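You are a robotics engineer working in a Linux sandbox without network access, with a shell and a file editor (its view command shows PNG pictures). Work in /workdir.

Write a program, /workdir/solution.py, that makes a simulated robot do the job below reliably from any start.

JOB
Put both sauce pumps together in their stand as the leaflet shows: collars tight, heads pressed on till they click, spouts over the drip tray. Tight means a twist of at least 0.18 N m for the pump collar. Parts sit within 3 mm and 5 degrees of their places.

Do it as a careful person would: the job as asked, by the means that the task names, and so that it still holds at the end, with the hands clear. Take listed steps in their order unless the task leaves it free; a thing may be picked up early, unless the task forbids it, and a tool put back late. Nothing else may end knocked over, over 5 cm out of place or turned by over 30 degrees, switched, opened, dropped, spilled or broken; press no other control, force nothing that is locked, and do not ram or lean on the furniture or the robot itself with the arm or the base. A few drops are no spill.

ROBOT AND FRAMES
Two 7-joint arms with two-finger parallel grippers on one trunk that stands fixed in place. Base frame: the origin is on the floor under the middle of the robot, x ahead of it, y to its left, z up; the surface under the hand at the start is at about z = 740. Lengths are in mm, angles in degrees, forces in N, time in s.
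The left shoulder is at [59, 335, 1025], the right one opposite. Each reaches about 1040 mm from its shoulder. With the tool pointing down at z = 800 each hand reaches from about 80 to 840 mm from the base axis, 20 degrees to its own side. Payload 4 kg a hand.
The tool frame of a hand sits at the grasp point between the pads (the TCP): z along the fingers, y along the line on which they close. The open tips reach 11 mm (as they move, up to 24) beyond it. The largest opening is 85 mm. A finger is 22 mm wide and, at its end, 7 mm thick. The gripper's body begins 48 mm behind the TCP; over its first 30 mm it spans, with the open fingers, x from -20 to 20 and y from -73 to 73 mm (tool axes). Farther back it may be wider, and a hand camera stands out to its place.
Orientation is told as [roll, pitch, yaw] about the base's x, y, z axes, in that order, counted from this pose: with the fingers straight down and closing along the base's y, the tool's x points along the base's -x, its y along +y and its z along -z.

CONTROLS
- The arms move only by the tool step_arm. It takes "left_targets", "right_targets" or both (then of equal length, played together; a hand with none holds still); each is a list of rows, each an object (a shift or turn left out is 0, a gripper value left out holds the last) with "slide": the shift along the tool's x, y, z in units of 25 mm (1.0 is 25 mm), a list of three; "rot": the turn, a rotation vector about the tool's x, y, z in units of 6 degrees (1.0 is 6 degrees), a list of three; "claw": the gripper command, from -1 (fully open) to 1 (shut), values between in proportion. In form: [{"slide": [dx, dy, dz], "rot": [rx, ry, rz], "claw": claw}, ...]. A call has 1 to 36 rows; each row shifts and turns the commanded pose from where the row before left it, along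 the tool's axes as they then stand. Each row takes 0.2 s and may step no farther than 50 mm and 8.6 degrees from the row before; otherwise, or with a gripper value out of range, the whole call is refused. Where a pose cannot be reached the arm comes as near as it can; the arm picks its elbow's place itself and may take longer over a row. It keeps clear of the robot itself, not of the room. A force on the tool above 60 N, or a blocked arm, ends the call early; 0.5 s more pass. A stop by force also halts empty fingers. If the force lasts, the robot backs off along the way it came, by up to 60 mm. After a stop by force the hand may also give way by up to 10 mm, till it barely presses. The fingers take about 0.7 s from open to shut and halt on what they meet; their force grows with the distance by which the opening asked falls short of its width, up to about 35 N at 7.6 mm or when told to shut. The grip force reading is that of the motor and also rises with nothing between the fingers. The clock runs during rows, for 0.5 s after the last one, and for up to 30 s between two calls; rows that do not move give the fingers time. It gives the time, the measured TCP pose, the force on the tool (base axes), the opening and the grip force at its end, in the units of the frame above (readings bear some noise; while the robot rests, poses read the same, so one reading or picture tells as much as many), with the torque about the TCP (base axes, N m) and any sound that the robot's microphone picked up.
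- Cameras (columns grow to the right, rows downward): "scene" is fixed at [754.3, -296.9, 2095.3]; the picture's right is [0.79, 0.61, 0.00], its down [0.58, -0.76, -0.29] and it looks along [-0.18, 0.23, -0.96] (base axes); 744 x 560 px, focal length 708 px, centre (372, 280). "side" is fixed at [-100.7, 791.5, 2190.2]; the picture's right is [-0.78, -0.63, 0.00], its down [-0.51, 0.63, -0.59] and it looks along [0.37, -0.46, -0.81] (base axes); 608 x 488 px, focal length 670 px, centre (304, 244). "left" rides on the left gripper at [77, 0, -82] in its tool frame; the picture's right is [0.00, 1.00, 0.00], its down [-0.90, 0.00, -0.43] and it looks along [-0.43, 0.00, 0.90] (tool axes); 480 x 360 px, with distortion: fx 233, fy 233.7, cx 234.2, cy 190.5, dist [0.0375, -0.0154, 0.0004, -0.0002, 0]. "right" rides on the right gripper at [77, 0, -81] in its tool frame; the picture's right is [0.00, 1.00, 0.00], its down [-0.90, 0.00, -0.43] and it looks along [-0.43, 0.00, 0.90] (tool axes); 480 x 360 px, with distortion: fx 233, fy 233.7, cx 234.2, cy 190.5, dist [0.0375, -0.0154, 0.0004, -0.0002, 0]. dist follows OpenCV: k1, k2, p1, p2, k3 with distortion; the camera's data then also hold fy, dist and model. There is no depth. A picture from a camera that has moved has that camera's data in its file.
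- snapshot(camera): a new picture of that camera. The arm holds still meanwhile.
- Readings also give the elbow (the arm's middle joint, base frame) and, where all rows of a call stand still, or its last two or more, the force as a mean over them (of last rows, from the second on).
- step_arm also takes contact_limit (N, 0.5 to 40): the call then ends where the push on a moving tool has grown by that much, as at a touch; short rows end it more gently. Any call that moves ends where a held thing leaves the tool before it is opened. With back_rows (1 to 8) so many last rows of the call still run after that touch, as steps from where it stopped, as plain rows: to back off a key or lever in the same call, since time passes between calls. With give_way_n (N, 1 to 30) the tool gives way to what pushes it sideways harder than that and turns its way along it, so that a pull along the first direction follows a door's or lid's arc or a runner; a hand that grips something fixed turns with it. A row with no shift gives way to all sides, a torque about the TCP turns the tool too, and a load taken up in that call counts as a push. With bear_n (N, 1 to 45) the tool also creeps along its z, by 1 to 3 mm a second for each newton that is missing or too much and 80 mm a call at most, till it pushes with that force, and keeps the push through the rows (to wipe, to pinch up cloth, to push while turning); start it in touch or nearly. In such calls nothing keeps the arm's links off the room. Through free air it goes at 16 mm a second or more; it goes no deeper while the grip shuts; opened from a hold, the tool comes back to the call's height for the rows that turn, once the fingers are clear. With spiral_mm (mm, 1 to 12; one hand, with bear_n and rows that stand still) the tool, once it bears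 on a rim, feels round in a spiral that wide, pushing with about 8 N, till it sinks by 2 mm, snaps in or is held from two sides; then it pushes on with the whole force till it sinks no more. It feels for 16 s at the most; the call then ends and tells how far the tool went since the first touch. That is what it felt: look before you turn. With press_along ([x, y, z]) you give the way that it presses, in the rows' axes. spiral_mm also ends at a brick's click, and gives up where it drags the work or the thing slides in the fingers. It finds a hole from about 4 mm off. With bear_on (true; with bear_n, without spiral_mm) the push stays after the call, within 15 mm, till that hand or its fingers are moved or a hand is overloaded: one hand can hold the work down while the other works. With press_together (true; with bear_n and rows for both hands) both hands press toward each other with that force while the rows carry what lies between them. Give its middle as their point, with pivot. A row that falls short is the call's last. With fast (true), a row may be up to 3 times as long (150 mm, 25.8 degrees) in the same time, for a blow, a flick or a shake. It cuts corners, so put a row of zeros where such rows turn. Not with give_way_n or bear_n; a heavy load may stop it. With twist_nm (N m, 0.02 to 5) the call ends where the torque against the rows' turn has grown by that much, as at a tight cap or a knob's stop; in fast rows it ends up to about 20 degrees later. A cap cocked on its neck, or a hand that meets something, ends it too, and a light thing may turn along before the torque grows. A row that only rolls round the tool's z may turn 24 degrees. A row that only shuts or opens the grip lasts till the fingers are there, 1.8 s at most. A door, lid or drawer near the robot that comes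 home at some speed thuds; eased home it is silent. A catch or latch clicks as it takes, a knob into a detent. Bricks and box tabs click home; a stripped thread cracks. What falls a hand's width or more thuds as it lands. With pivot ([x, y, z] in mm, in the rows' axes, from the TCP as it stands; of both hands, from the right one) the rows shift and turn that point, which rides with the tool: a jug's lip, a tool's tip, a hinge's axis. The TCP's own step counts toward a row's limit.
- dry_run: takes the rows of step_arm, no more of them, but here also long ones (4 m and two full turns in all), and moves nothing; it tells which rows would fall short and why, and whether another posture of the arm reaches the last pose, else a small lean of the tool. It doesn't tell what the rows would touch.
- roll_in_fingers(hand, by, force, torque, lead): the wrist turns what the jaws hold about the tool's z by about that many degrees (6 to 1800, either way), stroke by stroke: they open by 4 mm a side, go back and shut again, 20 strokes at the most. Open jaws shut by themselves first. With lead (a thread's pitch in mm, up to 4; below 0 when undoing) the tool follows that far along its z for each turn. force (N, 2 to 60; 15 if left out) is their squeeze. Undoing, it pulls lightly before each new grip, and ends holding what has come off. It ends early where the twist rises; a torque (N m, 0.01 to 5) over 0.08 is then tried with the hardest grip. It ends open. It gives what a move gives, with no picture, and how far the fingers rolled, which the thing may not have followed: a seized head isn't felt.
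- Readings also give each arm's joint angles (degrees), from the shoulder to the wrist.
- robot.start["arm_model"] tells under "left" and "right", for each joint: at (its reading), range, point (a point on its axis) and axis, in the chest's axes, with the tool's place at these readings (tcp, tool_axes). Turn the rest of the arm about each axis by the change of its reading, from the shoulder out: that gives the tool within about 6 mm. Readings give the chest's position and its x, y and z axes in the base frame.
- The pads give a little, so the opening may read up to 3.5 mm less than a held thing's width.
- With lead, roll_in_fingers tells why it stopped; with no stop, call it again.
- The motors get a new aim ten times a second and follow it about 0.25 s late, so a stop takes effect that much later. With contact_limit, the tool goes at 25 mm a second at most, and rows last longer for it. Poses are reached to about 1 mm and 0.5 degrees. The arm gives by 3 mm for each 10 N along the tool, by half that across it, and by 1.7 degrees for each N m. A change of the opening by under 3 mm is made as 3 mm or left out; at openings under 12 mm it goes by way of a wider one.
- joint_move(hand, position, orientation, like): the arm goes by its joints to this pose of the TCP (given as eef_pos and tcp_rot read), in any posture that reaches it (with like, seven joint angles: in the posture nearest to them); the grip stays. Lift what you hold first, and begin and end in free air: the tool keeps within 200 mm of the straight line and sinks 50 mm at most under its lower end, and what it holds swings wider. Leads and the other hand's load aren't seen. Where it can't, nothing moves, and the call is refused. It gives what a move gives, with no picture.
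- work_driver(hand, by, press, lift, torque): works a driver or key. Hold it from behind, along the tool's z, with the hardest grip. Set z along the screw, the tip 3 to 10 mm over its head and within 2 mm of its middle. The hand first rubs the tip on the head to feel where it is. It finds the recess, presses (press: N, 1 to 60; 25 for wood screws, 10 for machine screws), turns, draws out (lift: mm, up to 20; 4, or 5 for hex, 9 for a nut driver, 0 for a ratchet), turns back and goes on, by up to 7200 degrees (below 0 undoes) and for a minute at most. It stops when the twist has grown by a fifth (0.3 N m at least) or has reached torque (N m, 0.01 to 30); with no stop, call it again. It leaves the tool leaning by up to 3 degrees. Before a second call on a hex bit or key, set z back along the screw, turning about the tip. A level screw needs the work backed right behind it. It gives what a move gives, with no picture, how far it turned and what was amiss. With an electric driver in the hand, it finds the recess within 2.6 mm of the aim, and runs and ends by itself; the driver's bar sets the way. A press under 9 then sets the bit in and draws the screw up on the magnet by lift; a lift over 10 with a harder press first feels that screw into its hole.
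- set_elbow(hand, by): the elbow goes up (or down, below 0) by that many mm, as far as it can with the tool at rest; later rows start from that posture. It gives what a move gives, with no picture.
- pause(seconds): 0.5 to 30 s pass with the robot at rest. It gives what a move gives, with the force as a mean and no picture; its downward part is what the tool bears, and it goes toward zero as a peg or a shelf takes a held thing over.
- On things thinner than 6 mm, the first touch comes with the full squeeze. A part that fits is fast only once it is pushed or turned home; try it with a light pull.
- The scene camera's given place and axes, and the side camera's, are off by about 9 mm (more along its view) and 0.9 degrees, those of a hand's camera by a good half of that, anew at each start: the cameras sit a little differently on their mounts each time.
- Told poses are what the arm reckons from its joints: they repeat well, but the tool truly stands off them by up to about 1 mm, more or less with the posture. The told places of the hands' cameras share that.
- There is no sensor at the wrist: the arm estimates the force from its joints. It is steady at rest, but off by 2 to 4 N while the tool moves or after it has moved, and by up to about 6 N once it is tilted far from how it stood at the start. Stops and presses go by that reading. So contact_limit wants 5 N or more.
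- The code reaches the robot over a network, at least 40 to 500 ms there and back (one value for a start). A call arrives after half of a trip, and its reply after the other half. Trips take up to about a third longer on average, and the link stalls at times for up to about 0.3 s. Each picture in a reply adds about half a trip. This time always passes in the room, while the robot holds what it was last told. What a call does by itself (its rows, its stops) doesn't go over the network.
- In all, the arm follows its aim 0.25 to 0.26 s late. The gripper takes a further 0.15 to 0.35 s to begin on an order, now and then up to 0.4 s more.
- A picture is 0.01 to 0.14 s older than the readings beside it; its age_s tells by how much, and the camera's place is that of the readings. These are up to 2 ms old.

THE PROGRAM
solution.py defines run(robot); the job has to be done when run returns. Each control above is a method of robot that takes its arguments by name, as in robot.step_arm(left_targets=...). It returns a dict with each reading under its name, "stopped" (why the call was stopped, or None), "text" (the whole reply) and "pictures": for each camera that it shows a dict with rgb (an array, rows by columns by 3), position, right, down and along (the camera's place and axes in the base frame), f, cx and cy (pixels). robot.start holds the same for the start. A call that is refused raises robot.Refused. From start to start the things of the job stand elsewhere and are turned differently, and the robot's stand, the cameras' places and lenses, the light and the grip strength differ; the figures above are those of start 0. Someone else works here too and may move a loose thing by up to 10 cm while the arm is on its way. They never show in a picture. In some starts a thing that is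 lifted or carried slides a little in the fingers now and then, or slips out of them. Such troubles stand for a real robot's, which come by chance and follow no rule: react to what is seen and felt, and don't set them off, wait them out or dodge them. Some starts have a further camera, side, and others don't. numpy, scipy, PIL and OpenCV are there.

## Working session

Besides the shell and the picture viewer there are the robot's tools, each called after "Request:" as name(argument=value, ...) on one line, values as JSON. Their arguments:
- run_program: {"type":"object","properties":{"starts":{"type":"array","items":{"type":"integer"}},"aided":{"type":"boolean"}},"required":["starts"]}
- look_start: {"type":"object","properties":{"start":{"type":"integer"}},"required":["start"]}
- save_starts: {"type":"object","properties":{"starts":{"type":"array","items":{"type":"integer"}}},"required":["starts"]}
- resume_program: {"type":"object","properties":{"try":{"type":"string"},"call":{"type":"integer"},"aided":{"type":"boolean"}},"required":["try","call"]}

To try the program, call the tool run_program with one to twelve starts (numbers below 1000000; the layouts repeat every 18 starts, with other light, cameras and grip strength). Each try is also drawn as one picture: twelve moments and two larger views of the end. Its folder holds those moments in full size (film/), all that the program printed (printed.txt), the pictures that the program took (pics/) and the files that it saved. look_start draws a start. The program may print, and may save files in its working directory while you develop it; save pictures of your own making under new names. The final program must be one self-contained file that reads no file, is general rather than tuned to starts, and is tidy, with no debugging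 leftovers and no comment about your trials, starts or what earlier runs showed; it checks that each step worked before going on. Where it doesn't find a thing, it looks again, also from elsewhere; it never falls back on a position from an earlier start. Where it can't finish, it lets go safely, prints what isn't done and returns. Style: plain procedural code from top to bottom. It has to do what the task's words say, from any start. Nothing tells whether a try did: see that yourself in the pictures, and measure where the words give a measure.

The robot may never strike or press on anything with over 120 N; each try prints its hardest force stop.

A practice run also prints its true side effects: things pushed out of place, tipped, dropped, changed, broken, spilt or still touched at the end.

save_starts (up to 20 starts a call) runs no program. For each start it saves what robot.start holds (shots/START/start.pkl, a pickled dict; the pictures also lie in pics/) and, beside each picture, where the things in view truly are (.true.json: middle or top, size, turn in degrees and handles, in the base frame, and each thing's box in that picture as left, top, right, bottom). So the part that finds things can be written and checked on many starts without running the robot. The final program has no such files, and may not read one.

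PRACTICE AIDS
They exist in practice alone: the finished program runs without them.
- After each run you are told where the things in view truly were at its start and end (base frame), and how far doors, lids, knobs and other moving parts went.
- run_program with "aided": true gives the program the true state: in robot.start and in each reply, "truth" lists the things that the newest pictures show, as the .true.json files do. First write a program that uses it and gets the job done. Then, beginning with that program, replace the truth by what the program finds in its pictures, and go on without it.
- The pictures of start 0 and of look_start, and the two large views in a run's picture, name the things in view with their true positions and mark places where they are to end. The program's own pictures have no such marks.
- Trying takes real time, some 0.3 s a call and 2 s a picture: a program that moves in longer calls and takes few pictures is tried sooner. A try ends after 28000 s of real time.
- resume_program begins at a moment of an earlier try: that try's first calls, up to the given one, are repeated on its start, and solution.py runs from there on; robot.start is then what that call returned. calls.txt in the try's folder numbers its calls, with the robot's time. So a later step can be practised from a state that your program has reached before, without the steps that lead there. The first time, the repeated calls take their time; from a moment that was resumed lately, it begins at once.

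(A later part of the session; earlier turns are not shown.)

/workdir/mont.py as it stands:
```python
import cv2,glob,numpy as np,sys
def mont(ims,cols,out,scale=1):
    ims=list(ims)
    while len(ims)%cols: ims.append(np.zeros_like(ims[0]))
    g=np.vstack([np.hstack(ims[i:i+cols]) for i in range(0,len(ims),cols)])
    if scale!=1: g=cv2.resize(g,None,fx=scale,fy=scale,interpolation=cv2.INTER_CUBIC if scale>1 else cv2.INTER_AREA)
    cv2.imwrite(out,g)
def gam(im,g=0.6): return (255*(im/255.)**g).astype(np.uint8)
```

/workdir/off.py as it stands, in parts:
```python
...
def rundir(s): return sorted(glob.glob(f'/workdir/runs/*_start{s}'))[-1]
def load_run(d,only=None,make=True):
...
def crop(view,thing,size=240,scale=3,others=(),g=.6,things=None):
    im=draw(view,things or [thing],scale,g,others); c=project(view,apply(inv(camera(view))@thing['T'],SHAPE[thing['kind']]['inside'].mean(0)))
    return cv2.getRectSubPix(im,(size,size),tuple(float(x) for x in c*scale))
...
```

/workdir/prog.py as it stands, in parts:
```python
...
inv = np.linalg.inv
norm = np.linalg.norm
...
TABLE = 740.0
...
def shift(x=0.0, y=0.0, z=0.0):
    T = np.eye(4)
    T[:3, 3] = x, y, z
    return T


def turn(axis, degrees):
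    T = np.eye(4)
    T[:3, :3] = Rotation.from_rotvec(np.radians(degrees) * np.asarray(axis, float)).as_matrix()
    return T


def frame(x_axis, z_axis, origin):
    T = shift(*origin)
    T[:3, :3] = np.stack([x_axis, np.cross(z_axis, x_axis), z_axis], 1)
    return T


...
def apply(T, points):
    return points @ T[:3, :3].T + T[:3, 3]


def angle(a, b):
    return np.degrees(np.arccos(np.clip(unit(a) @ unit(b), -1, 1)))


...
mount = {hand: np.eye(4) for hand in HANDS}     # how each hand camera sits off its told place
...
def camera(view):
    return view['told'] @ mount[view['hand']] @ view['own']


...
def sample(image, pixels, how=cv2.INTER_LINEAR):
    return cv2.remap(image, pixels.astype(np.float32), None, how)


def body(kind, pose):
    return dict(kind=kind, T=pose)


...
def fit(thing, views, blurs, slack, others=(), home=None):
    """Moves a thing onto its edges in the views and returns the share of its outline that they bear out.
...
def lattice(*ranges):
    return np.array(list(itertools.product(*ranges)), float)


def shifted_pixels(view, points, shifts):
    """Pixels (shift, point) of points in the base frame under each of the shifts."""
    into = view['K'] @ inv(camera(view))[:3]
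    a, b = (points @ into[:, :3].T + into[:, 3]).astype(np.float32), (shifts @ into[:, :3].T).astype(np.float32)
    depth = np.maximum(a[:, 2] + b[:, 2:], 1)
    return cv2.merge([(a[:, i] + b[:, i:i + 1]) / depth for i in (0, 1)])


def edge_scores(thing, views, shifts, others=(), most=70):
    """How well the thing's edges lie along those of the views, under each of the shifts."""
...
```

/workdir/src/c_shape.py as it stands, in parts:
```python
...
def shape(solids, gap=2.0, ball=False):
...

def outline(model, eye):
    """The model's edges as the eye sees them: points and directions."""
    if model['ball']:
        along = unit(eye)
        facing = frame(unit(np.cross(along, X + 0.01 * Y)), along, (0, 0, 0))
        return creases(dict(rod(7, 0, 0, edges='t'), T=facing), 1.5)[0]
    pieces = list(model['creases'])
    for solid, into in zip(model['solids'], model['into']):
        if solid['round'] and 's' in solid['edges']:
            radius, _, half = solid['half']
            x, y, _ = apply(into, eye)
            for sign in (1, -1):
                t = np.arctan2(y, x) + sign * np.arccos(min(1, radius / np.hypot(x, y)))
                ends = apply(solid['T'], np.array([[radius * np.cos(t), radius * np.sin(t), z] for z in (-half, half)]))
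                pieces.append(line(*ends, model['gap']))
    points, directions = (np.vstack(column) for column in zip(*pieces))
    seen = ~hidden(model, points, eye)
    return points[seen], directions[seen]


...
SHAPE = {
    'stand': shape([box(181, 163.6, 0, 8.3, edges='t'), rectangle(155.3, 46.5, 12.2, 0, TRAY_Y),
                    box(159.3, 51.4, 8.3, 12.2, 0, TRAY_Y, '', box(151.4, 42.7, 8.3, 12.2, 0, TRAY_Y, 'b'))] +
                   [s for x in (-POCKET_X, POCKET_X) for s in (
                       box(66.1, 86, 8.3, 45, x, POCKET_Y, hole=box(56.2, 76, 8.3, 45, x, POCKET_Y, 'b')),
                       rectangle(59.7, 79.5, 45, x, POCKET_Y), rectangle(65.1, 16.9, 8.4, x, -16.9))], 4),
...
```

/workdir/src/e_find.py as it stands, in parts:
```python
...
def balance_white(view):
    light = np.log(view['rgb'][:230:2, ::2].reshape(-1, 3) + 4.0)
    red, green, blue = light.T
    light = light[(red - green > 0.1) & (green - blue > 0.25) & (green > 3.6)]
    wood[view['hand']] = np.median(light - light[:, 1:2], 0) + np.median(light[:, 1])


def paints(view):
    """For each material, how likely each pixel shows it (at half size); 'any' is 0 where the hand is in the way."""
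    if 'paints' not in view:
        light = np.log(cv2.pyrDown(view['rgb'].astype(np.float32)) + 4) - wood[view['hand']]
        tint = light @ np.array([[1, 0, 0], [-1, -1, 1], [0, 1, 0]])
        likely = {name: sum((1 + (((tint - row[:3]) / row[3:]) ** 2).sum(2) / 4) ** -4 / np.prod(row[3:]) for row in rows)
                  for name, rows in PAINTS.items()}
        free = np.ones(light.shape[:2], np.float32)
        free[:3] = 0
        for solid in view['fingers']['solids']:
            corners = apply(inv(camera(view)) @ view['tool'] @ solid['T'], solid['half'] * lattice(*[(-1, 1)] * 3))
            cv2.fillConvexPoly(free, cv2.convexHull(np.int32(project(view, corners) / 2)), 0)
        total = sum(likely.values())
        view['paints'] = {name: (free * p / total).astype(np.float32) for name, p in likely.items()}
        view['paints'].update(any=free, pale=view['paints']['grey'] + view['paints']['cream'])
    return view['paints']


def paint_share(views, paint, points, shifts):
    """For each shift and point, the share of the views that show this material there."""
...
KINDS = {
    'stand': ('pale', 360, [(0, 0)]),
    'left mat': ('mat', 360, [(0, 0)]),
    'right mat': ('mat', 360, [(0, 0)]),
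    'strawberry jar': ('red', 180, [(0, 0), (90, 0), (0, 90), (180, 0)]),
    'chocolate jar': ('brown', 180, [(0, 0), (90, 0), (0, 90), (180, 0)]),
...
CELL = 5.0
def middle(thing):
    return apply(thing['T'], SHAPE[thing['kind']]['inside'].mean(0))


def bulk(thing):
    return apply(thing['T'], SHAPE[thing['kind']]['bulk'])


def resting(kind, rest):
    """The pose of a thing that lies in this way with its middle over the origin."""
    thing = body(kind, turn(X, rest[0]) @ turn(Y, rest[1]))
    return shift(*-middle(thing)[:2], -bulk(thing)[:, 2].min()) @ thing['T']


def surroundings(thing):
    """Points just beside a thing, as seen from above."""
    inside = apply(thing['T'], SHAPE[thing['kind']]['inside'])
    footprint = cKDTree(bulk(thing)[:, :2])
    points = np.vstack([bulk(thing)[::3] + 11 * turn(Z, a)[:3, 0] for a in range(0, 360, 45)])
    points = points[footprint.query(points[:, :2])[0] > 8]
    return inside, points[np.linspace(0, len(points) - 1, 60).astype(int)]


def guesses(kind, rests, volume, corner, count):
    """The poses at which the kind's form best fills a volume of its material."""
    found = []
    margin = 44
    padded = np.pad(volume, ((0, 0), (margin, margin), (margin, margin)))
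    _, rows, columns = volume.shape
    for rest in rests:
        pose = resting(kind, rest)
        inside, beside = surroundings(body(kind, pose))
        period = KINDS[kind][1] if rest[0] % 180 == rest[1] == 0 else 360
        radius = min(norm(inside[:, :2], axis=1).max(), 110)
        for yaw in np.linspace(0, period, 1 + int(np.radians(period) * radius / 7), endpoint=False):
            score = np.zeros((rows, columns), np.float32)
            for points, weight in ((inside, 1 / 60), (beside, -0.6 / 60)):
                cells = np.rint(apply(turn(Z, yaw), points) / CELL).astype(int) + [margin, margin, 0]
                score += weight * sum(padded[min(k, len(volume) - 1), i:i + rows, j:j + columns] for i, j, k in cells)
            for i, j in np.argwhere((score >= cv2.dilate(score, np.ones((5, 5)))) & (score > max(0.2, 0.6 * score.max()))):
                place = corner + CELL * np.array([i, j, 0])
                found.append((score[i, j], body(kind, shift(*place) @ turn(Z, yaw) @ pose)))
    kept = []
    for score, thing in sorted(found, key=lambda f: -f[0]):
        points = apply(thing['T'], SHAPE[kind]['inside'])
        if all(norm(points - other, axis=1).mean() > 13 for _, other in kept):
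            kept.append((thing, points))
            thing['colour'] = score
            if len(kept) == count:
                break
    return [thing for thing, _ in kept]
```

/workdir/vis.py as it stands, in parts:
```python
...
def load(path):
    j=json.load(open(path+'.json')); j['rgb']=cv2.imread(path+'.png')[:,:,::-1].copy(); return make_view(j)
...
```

```bash
cd /workdir && python - <<'E'
s=open('src/e_find.py').read()
s=s[:s.index('def surroundings(thing)')]+'''def surroundings(thing):
    """Points within a thing, and points just beside it as seen from above."""
    inside = apply(thing['T'], SHAPE[thing['kind']]['inside'])
    points = np.vstack([bulk(thing)[::3] + 11 * turn(Z, a)[:3, 0] for a in range(0, 360, 45)])
    points = points[cKDTree(bulk(thing)[:, :2]).query(points[:, :2])[0] > 8]
    return inside, points[np.linspace(0, len(points) - 1, 60).astype(int)]


def guesses(kind, rest, volume, corner, count):
    """The poses at which the form of a kind best fills a volume of its material."""
    found = []
    margin = 44
    padded = np.pad(volume, ((0, 0), (margin, margin), (margin, margin)))
    layers, rows, columns = volume.shape
    pose = resting(kind, rest)
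    inside, beside = surroundings(body(kind, pose))
    period = KINDS[kind][1] if rest[0] % 180 == rest[1] == 0 else 360
    radius = min(norm(inside[:, :2], axis=1).max(), 110)
    for yaw in np.linspace(0, period, 1 + int(np.radians(period) * radius / 7), endpoint=False):
        score = np.zeros((rows, columns), np.float32)
        for points, weight in ((inside, 1 / 60), (beside, -0.6 / 60)):
            cells = np.rint(apply(turn(Z, yaw), points) / CELL).astype(int) + [margin, margin, 0]
            score += weight * sum(padded[min(k, layers - 1), i:i + rows, j:j + columns] for i, j, k in cells)
        for i, j in np.argwhere((score >= cv2.dilate(score, np.ones((5, 5)))) & (score > max(0.2, 0.5 * score.max()))):
            found.append((score[i, j], shift(*corner + CELL * np.array([i, j, 0])) @ turn(Z, yaw) @ pose))
    kept, forms = [], []
    for _, pose in sorted(found, key=lambda f: -f[0])[:30 * count]:
        form = apply(pose, SHAPE[kind]['inside'])
        if len(kept) < count and all(norm(form - other, axis=1).mean() > 13 for other in forms):
            kept.append(body(kind, pose))
            forms.append(form)
    return kept


def showing(views, thing, most=4):
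    """The views that show the thing best."""
    points = apply(thing['T'], SHAPE[thing['kind']]['inside'])
    shares = [sample(paints(v)['any'], shifted_pixels(v, points, np.zeros((1, 3))) / 2).mean() for v in views]
    worth = [share / norm(camera(v)[:3, 3] - points.mean(0)) for share, v in zip(shares, views)]
    return [views[i] for i in np.argsort(worth)[::-1][:most] if shares[i] > 0.3]


def colour_match(thing, views):
    inside, beside = (paint_share(views, KINDS[thing['kind']][0], p, np.zeros((1, 3))).mean() for p in surroundings(thing))
    return inside - 0.5 * beside


def overlap(thing, others):
    """Whether the thing would lie within one of the others or within the table."""
    points = apply(thing['T'], SHAPE[thing['kind']]['inside'])
    return points[:, 2].min() < TABLE - 4 or any(
        (clearance(SHAPE[o['kind']], apply(inv(o['T']), points)) < 0).mean() > 0.15 for o in others if o is not thing)


def settle(tries, views, others, tilts):
    """Of rough poses of a thing, the one that the views bear out best after a fit."""
    shifts = lattice(np.arange(-9, 10, 1.8), np.arange(-9, 10, 1.8), (-5, 0, 5))
    ranked = []
    for thing in tries:
        seen_in, centre = showing(views, thing), middle(thing)
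        for tilt in tilts:
            tilted = body(thing['kind'], shift(*centre) @ turn(tilt, 1) @ shift(*-centre) @ thing['T'])
            scores = edge_scores(tilted, seen_in, shifts)
            ranked.append((scores.max(), body(thing['kind'], shift(*shifts[scores.argmax()]) @ tilted['T'])))
    best = dict(score=0)
    for _, thing in sorted(ranked, key=lambda r: -r[0])[:4]:
        seen_in = showing(views, thing)
        if seen_in:
            near = [o for o in others if norm(middle(o) - middle(thing)) < 150]
            support = fit(thing, seen_in, (2, 1.5, 1.5, 1, 1, 0.7, 0.7), (6, 6, 6, 8, 8, 8), near)
            thing['parts'] = support, colour_match(thing, seen_in)
            thing['score'] = 0 if overlap(thing, near) else support + 0.5 * thing['parts'][1]
            best = max(best, thing, key=lambda t: t['score'])
    return best


def space(low, high, layers=22):
    """A grid over a piece of the table, as the points of one row and the shifts that give all other rows."""
    rows, columns = (np.arange(a, b, CELL) for a, b in zip(low, high))
    return lattice([0], columns, [TABLE + 5]), lattice(CELL * np.arange(layers), rows, [0])[:, [1, 2, 0]]


def search(kind, rests, views, low, high, others):
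    """The best find of a kind between two corners of the table."""
    row, shifts = space(low, high)
    volume = paint_share(views, KINDS[kind][0], row, shifts).reshape(22, -1, len(row))
    corner = row[0] + shifts[0]
    for other in others:
        if 'mat' not in other['kind']:
            outline_from_above = cv2.convexHull(np.int32(np.rint((bulk(other) - corner)[:, 1::-1] / CELL)))
            volume *= cv2.fillConvexPoly(np.ones(volume.shape[1:], np.float32), outline_from_above, 0)
    tries = [thing for rest in rests for thing in guesses(kind, rest, volume, corner, 10)]
    best = settle(tries, views, others, [np.zeros(3)])
    if kind not in ('ball', 'stand', 'left mat', 'right mat'):
        size = 22 if kind == 'collar' else 12
        tilts = [size * turn(Z, a)[:3, 0] for a in range(0, 360, 60)]
        tries = ([body(kind, best['T'])] if best['score'] else []) + tries[:3]
        best = max(best, settle(tries, views, others, tilts), key=lambda t: t['score'])
    return best
'''
open('src/e_find.py','w').write(s)
s=open('src/c_shape.py').read()
s=s.replace('''def outline(model, eye):''','''def clearance(model, points):
    """How far each of the points, given in the model's frame, lies outside it; holes count as filled."""
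    count = len(model['solids'])
    p = abs(points @ model['into'][:count, :3, :3].transpose(0, 2, 1) + model['into'][:count, None, :3, 3])
    p[model['round'][:count], :, :2] = norm(p[model['round'][:count], :, :2], axis=2, keepdims=True) * [1, 0]
    p -= model['half'][:count, None]
    return (norm(p.clip(0), axis=2) + p.max(2).clip(None, 0)).min(0)


def outline(model, eye):''')
open('src/c_shape.py','w').write(s)
E
cat > t10.py <<'E'
from off import *
C=pickle.load(open('cal.pkl','rb')); BB=pickle.load(open('bodies.pkl','rb'))
def dist(a,b):
    return norm(middle(a)-middle(b)), angle(a['T'][:3,2],b['T'][:3,2])*(a['kind']!='ball')
res={}
for s in map(int,sys.argv[1:]):
    V,tr=load_run(rundir(s)); mount.update(C[s][0]); B=BB[s]; balance_white(V[0]); balance_white(V[10]); t0=time.time(); txt=''; F=[B[0]]
    for o,sy,h in ((0,1,'left'),(10,-1,'right')):
        VV=V[o+4:o+10]; lo,hi=(230,30 if sy>0 else -520),(800,520 if sy>0 else -30)
        for k in [h+' mat']+(['strawberry jar'] if sy>0 else ['chocolate jar','tray'])+['lid','head','collar','barrel','plunger','ball']:
            f=search(k,KINDS[k][2][:2 if k=='barrel' else 1],VV,lo,hi,F)
            if not f['score']: txt+=f' {k[:3]} NONE'; continue
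            F.append(f); b=[b for b in B if b['kind']==k and middle(b)[1]*sy>0]
            d=dist(f,b[0]) if b else (0,0)
            txt+=f" {k[:3]}{f['parts'][0]*100:.0f}/{f['parts'][1]*100:.0f}"+(f"!!({d[0]:.0f},{d[1]:.0f})" if d[0]>2.5 or d[1]>5 else '')
    print(s,txt,round(time.time()-t0,1),flush=True)
    pickle.dump(F,open(f'v/found{s}.pkl','wb'))
E
export OMP_NUM_THREADS=1 OPENBLAS_NUM_THREADS=1; python t10.py $(seq 36 44) > /tmp/o1 & sleep 2; python t10.py $(seq 45 53) > /tmp/o2; wait; cat /tmp/o1 /tmp/o2
```

```text
36  lef55/70 str58/70 lid66/80 hea57/92 col57/74 bar57/76 plu46/72 bal60/93 rig52/67 cho62/56 tra66/78 lid70/77 hea65/94 col72/76 bar63/59 plu40/78 bal74/93 6.7
37  lef60/84 str69/66 lid69/75 hea69/89 col77/74 bar61/82!!(0,8) plu55/68 bal73/92 rig55/71 cho55/72 tra59/82 lid73/73 hea74/89 col77/74 bar33/64!!(149,99) plu49/71 bal80/94 6.6
38  lef62/76 str72/74 lid73/78 hea72/91 col81/57 bar64/75 plu57/67 bal86/93 rig60/67 cho66/48 tra67/83 lid77/84 hea72/94 col74/69 bar70/64 plu57/51 bal85/94 7.0
39  lef64/64 str67/74 lid75/69 hea72/94 col78/73 bar43/63!!(8,10) plu43/56!!(2,9) bal86/93 rig67/69 cho63/70 tra62/80 lid76/79 hea75/94 col86/73 bar72/62 plu58/70 bal79/85 6.4
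40  lef66/75 str46/65!!(4,6) lid78/81 hea76/85 col80/69 bar63/68 plu54/67 bal89/94 rig69/73 cho66/55 tra63/82 lid73/75 hea80/85 col85/70 bar74/71 plu55/72 bal84/93 6.1
41  lef71/68 str70/71 lid67/71 hea70/90 col77/80 bar64/64 plu58/76 bal86/85 rig60/68 cho59/62 tra68/80 lid72/79 hea70/91 col83/73 bar58/77 plu35/60!!(388,15) bal80/93 6.4
42  lef67/70 str62/72 lid34/60 hea69/93 col75/70 bar68/65 plu61/61 bal72/89 rig66/69 cho64/46 tra61/66 lid76/75 hea80/88 col82/75 bar70/62 plu60/60 bal91/95 6.9
43  lef63/79 str59/77 lid75/77 hea67/93 col78/72 bar60/71 plu57/73 bal73/89 rig57/64 cho55/51 tra59/77 lid30/70!!(199,14) hea74/92 col74/73 bar67/71 plu53/60 bal70/66 6.6
44  lef60/66 str61/69 lid70/77 hea68/73 col76/69 bar59/61 plu46/64 bal71/87 rig60/71 cho33/48!!(3,4) tra54/83!!(1,9) lid69/78 hea69/81 col70/74 bar69/68 plu48/58 bal80/94 6.9
45  lef56/82 str62/70 lid64/80 hea68/91 col65/69 bar63/67 plu47/69 bal73/88 rig64/63 cho60/43 tra63/82 lid75/72 hea73/92 col79/77 bar32/66!!(349,82) plu54/55 bal85/94 6.2
46  lef60/77 str65/79 lid77/75 hea71/90 col78/69 bar68/69 plu55/69 bal84/93 rig66/76 cho66/59 tra64/69 lid78/64 hea75/90 col82/76 bar67/55 plu59/43 bal92/94 6.4
47  lef72/69 str71/69 lid77/74 hea71/80 col88/58 bar73/64 plu63/68 bal87/93 rig65/69 cho58/56 tra64/78 lid71/80 hea79/87 col75/76 bar43/63!!(8,11) plu55/57 bal77/94 6.1
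48  lef70/68 str66/70 lid32/62!!(328,15) hea65/87 col79/72 bar68/68 plu55/75 bal84/84 rig66/61 cho60/51 tra61/77 lid73/77 hea72/93 col83/73 bar73/53 plu57/72 bal76/94 6.6
49  lef65/72 str69/74 lid68/74 hea31/60!!(441,9) col73/64 bar65/47 plu51/65 bal65/84 rig59/65 cho61/68 tra65/85 lid66/72 hea61/81 col74/75 bar56/72 plu50/74 bal69/82 6.7
50  lef56/75 str72/62 lid77/78 hea76/89 col83/71 bar39/58!!(286,91) plu58/70 bal84/85 rig66/76 cho39/64!!(2,5) tra64/83 lid69/80 hea75/85 col80/72 bar58/87 plu53/71 bal77/94 6.7
51  lef63/70 str62/77 lid73/71 hea64/91 col74/61 bar35/73!!(332,94) plu57/61 bal69/70 rig63/67 cho58/68 tra58/74 lid71/60 hea69/92 col78/74 bar70/61 plu53/74 bal83/92 7.1
52  lef56/78 str69/71 lid71/55 hea59/86 col70/66 bar52/70 plu51/80 bal76/89 rig63/80 cho42/66!!(3,4) tra61/78 lid73/80 hea61/76 col74/75 bar60/83 plu51/68 bal79/94 6.7
53  lef55/78 str63/66 lid69/74 hea70/91 col68/76 bar66/77 plu50/61 bal75/91 rig60/69 cho65/70 tra68/76 lid74/68 hea73/94 col80/68 bar70/43 plu37/62!!(2,11) bal80/94 7.3
```

```bash
cd /workdir && cat > t11.py <<'E'
from off import *
C=pickle.load(open('cal.pkl','rb')); BB=pickle.load(open('bodies.pkl','rb'))
ims=[]
for s,k,sy in ((37,'barrel',-1),(41,'plunger',-1),(43,'lid',-1),(45,'barrel',-1),(48,'lid',1),(49,'head',1),(50,'barrel',1),(51,'barrel',1),(42,'lid',1)):
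    V,tr=load_run(rundir(s)); mount.update(C[s][0]); B=BB[s]; balance_white(V[0]); balance_white(V[10]); o=0 if sy>0 else 10
    b=[b for b in B if b['kind']==k and middle(b)[1]*sy>0][0]; print(s,k,middle(b),round(b['support'],2),colour_match(b,showing(V[o+4:o+10],b)))
    ims+=[crop(v,b,200,2,B) for v in V[o+4:o+10]]
mont(ims,12,'v/a.png',.8)
E
rm -f v/a.png; python t11.py
```

```text
37 barrel [ 588.25 -218.05  799.78] 0.56 0.45564067
41 plunger [ 504.05 -399.5   791.75] 0.57 0.40406507
43 lid [ 570.27 -207.52  756.59] 0.71 0.69117737
45 barrel [ 643.43 -428.04  790.49] 0.68 0.5127826
48 lid [557.68 367.55 752.5 ] 0.45 0.5257785
49 head [336.23 172.66 764.36] 0.61 0.627159
50 barrel [555.37 310.16 799.52] 0.62 0.7169382
51 barrel [454.62 309.34 799.76] 0.53 0.59014535
42 lid [557.28 160.04 756.75] 0.69 0.65481603
```

View /workdir/v/a.png

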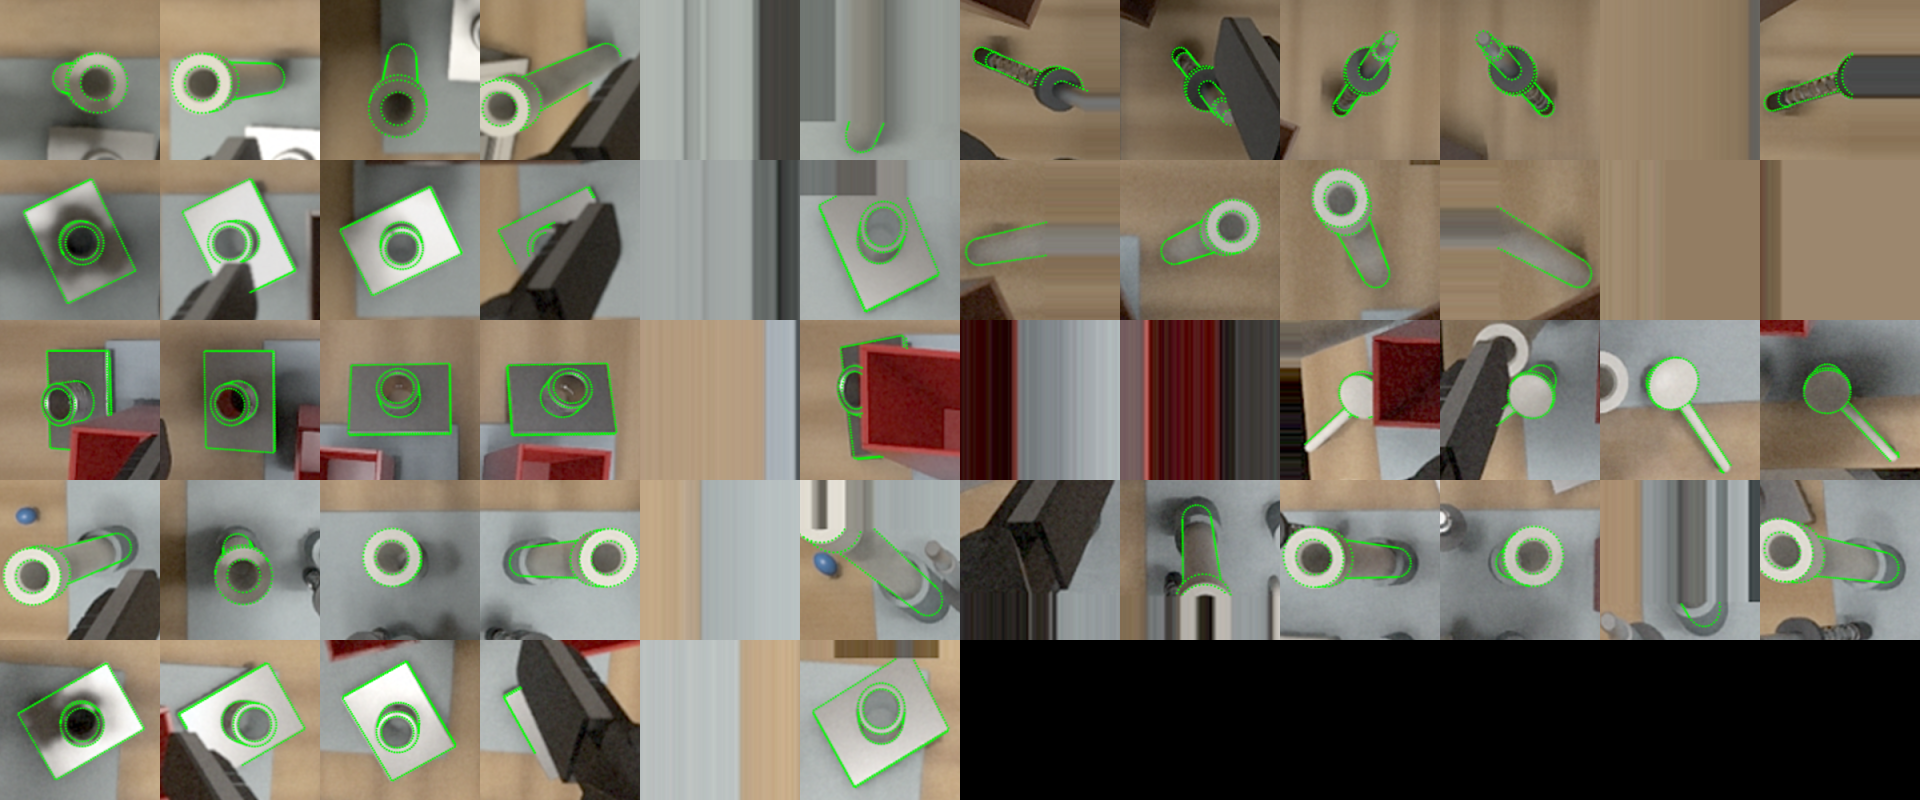

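```bash
cd /workdir && python - <<'E'
s=open('src/e_find.py').read()
s=s.replace("(score > max(0.2, 0.5 * score.max()))","(score > max(0.15, 0.4 * score.max()))")
s=s.replace("pale=view['paints']['grey'] + view['paints']['cream'])","pale=view['paints']['grey'] + view['paints']['cream'] + 0.4 * view['paints']['brown'])")
s=s.replace('''(clearance(SHAPE[o['kind']], apply(inv(o['T']), points)) < 0).mean() > 0.15 for o in others if o is not thing)''','''(clearance(SHAPE[o['kind']], apply(inv(o['T']), points)) < 0).mean() > 0.35 for o in others if o is not thing)''')
a=s.index('def settle('); b=s.index('def space(')
s=s[:a]+'''def turned(thing, rotation):
    """The thing turned about its middle by a rotation vector of the base frame."""
    return body(thing['kind'], shift(*middle(thing)) @ turn(rotation, 1) @ shift(*-middle(thing)) @ thing['T'])


def settle(tries, views, others, reach=9):
    """Of rough poses of a thing, the one that the views bear out best after a fit."""
    shifts = lattice(np.linspace(-reach, reach, 11), np.linspace(-reach, reach, 11), (-5, 0, 5))
    ranked = []
    for thing in tries:
        scores = edge_scores(thing, showing(views, thing), shifts)
        ranked.append((scores.max(), body(thing['kind'], shift(*shifts[scores.argmax()]) @ thing['T'])))
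    best = dict(score=0)
    for _, thing in sorted(ranked, key=lambda r: -r[0])[:4]:
        seen_in = showing(views, thing)
        if seen_in:
            near = [o for o in others if norm(middle(o) - middle(thing)) < 150]
            support = fit(thing, seen_in, (1.5, 1.5, 1, 1, 1, 0.7, 0.7), (4, 4, 4, 4, 4, 4), near)
            thing['parts'] = support, colour_match(thing, seen_in)
            thing['score'] = 0 if overlap(thing, near) else support + 0.3 * thing['parts'][1]
            best = max(best, thing, key=lambda t: t['score'])
    return best


def wobbles(thing, size):
    """The thing tilted to six sides, and turned both ways."""
    return [turned(thing, size * axis) for axis in [turn(Z, a)[:3, 0] for a in range(0, 360, 60)] + [Z / 2, -Z / 2]]


'''+s[b:]
a=s.index('    tries = [thing for rest')
s=s[:a]+'''    tries = [guesses(kind, rest, volume, corner, 30 if rest == (0, 0) else 8) for rest in rests]
    best = settle(sum(tries, []), views, others)
    if kind != 'ball':
        tilted = [t for thing in tries[0][:3] for t in wobbles(thing, 22 if kind == 'collar' else 12)]
        best = max(best, settle(tilted, views, others), key=lambda t: t['score'])
        for _ in range(3):
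            better = settle(wobbles(best, 7), views, others, 6) if best['score'] else best
            if better['score'] < best['score'] + 0.03:
                break
            best = better
    return best
'''
open('src/e_find.py','w').write(s)
E
cat > par.sh <<'E'
export OMP_NUM_THREADS=1 OPENBLAS_NUM_THREADS=1; python -c "import off"; python $1 $(seq 36 44) > /tmp/o1 2>&1 & sleep 2; python $1 $(seq 45 53) > /tmp/o2 2>&1; wait; cat /tmp/o1 /tmp/o2
E
sh par.sh t10.py
```

```text
36  lef55/70 str58/73 lid66/79 hea57/92 col57/76 bar56/80 plu46/72 bal58/93 rig52/67 cho66/56 tra66/77 lid70/77 hea65/94 col72/76 bar63/68 plu41/78 bal74/93 12.1
37  lef60/84 str69/66 lid68/78 hea68/89 col77/75 bar60/84!!(0,8) plu55/69 bal73/92 rig55/71 cho55/72 tra69/81!!(3,4) lid73/73 hea74/90 col78/74 bar55/57 plu49/71 bal80/94 11.8
38  lef62/76 str72/74 lid74/78 hea72/91 col81/65 bar64/77 plu58/68 bal86/93 rig60/67 cho67/48 tra67/83 lid77/83 hea74/94 col74/70 bar70/69 plu57/63 bal85/94 11.1
39  lef64/64 str67/74 lid75/70 hea73/94 col78/74 bar67/72 plu55/67 bal86/93 rig67/69 cho63/70 tra62/81 lid76/79 hea75/94 col86/73 bar73/69 plu59/73 bal79/85 12.0
40  lef66/75 str73/70 lid75/82 hea76/86 col81/71 bar63/74 plu54/67 bal89/94 rig69/73 cho66/56 tra61/83 lid73/75 hea80/86 col85/72 bar74/76 plu55/72 bal84/92 11.9
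41  lef71/68 str70/71 lid68/77 hea71/90 col77/81 bar64/72 plu59/77 bal86/85 rig60/68 cho59/62 tra68/79 lid72/80 hea71/92 col83/74 bar58/80 plu57/57 bal79/93 12.7
42  lef67/70 str62/72 lid69/65 hea70/93 col75/72 bar68/67 plu61/61 bal72/89 rig66/69 cho64/46 tra62/66 lid76/78 hea80/88 col82/75 bar71/68 plu61/60 bal91/95 11.9
43  lef62/79 str59/77 lid75/78 hea69/93 col78/73 bar60/77 plu57/72 bal73/89 rig57/64 cho55/51 tra59/78 lid73/70 hea74/92 col73/73 bar67/75 plu54/68 bal70/66 12.4
44  lef60/66 str61/69 lid70/76 hea68/79 col76/70 bar60/68 plu47/66 bal71/87 rig60/71 cho51/51 tra54/83!!(1,7) lid69/77 hea70/82 col71/74 bar69/77 plu48/58 bal80/94 12.0
45  lef56/82 str62/70 lid65/81 hea68/91 col65/71 bar63/72 plu47/70 bal73/88 rig64/63 cho60/43 tra63/83 lid75/75 hea73/92 col79/77 bar68/63 plu54/63 bal85/94 12.3
46  lef60/77 str66/79 lid77/75 hea71/88 col78/69 bar68/76 plu56/71 bal84/93 rig66/76 cho66/59 tra65/70!!(6,31) lid78/65 hea75/90 col82/76 bar67/68 plu59/58 bal92/94 11.0
47  lef72/69 str71/69 lid77/75 hea71/80 col89/65 bar74/69 plu64/68 bal87/93 rig65/69 cho59/56 tra64/78 lid71/80 hea80/89 col75/76 bar70/74 plu55/66 bal76/94 10.7
48  lef70/68 str66/70 lid34/57!!(333,9) hea64/87 col79/74 bar67/75 plu56/77 bal84/84 rig66/61 cho60/51 tra67/76 lid73/78 hea72/93 col83/73 bar73/65 plu57/73 bal76/94 11.7
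49  lef65/72 str69/74 lid68/77 hea67/68 col73/64 bar65/59 plu51/67 bal65/84 rig59/65 cho60/68 tra66/85 lid67/75 hea61/84 col74/75 bar56/75 plu51/73 bal69/82 12.5
50  lef56/75 str72/62 lid77/77 hea76/90 col84/72 bar78/76 plu58/71 bal84/85 rig66/76 cho65/59 tra64/83 lid69/80 hea75/88 col80/72 bar58/88 plu53/72 bal77/94 12.7
51  lef63/70 str62/77 lid73/74 hea64/91 col74/66 bar64/65 plu59/63 bal69/70 rig63/67 cho58/68 tra58/73 lid71/61 hea69/92 col77/76 bar70/70 plu53/74 bal83/92 12.1
52  lef56/78 str68/71 lid71/55 hea59/88 col70/70 bar52/74 plu52/79 bal76/89 rig62/78 cho63/67 tra60/77 lid73/80 hea61/79 col74/77 bar60/85 plu52/69 bal79/94 12.0
53  lef55/78 str63/66 lid69/75 hea70/90 col68/77 bar66/80 plu51/63 bal75/91 rig60/69 cho65/70 tra68/77 lid74/68 hea73/94 col80/69 bar70/59 plu49/70 bal81/94 12.5
```

```bash
cd /workdir && cat > t11.py <<'E'
from off import *
C=pickle.load(open('cal.pkl','rb')); BB=pickle.load(open('bodies.pkl','rb'))
ims=[]
for s,k,sy in ((46,'tray',-1),(44,'tray',-1),(37,'tray',-1),(48,'lid',1)):
    V,tr=load_run(rundir(s)); mount.update(C[s][0]); B=BB[s]; balance_white(V[0]); balance_white(V[10]); o=0 if sy>0 else 10
    F=pickle.load(open(f'v/found{s}.pkl','rb'))
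    b=[b for b in B if b['kind']==k and middle(b)[1]*sy>0][0]; f=[b for b in F if b['kind']==k and middle(b)[1]*sy>0][0]; print(s,k,middle(b),round(b['support'],2),b['truth'],b['T'][:3,2],f['T'][:3,2])
    S=showing(V[o+4:o+10],b,3)
    ims+=[crop(v,b,400,3,B) for v in S[:2]]+[crop(S[0],b,400,3,B,things=[f]),crop(S[1],b,400,3,B,things=[B[0]])]
mont(ims,4,'v/a.png',1)
E
rm -f v/a.png; python t11.py
```

```text
46 tray [ 266.96 -313.75  754.15] 0.5 {'name': 'drip tray', 'centre': [266.0, -313.0, 756.0], 'size': [150.0, 41.0, 19.0], 'yaw': 108.0, 'tilt': 21, 'foot_top_z': [740.0, 772.0]} [-0.33 -0.14  0.94] [0.16 0.07 0.99]
44 tray [ 298.82 -347.47  757.87] 0.52 {'name': 'drip tray', 'centre': [301.0, -348.0, 759.0], 'size': [150.0, 41.0, 19.0], 'yaw': 26.0, 'tilt': 0, 'foot_top_z': [750.0, 769.0]} [ 0.05 -0.12  0.99] [-0.   -0.01  1.  ]
37 tray [ 298.72 -292.1   758.48] 0.59 {'name': 'drip tray', 'centre': [300.0, -291.0, 759.0], 'size': [150.0, 41.0, 19.0], 'yaw': -75.0, 'tilt': 0, 'foot_top_z': [750.0, 769.0]} [ 0.03 -0.    1.  ] [-0.04  0.    1.  ]
48 lid [557.68 367.55 752.5 ] 0.45 {'name': 'jar lid', 'centre': [558.0, 369.0, 758.0], 'size': [58.0, 78.0, 24.0], 'yaw': 90.0, 'tilt': 15, 'foot_top_z': [739.0, 776.0]} [-0.03  0.25  0.97] [-0.03  0.09  1.  ]
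```

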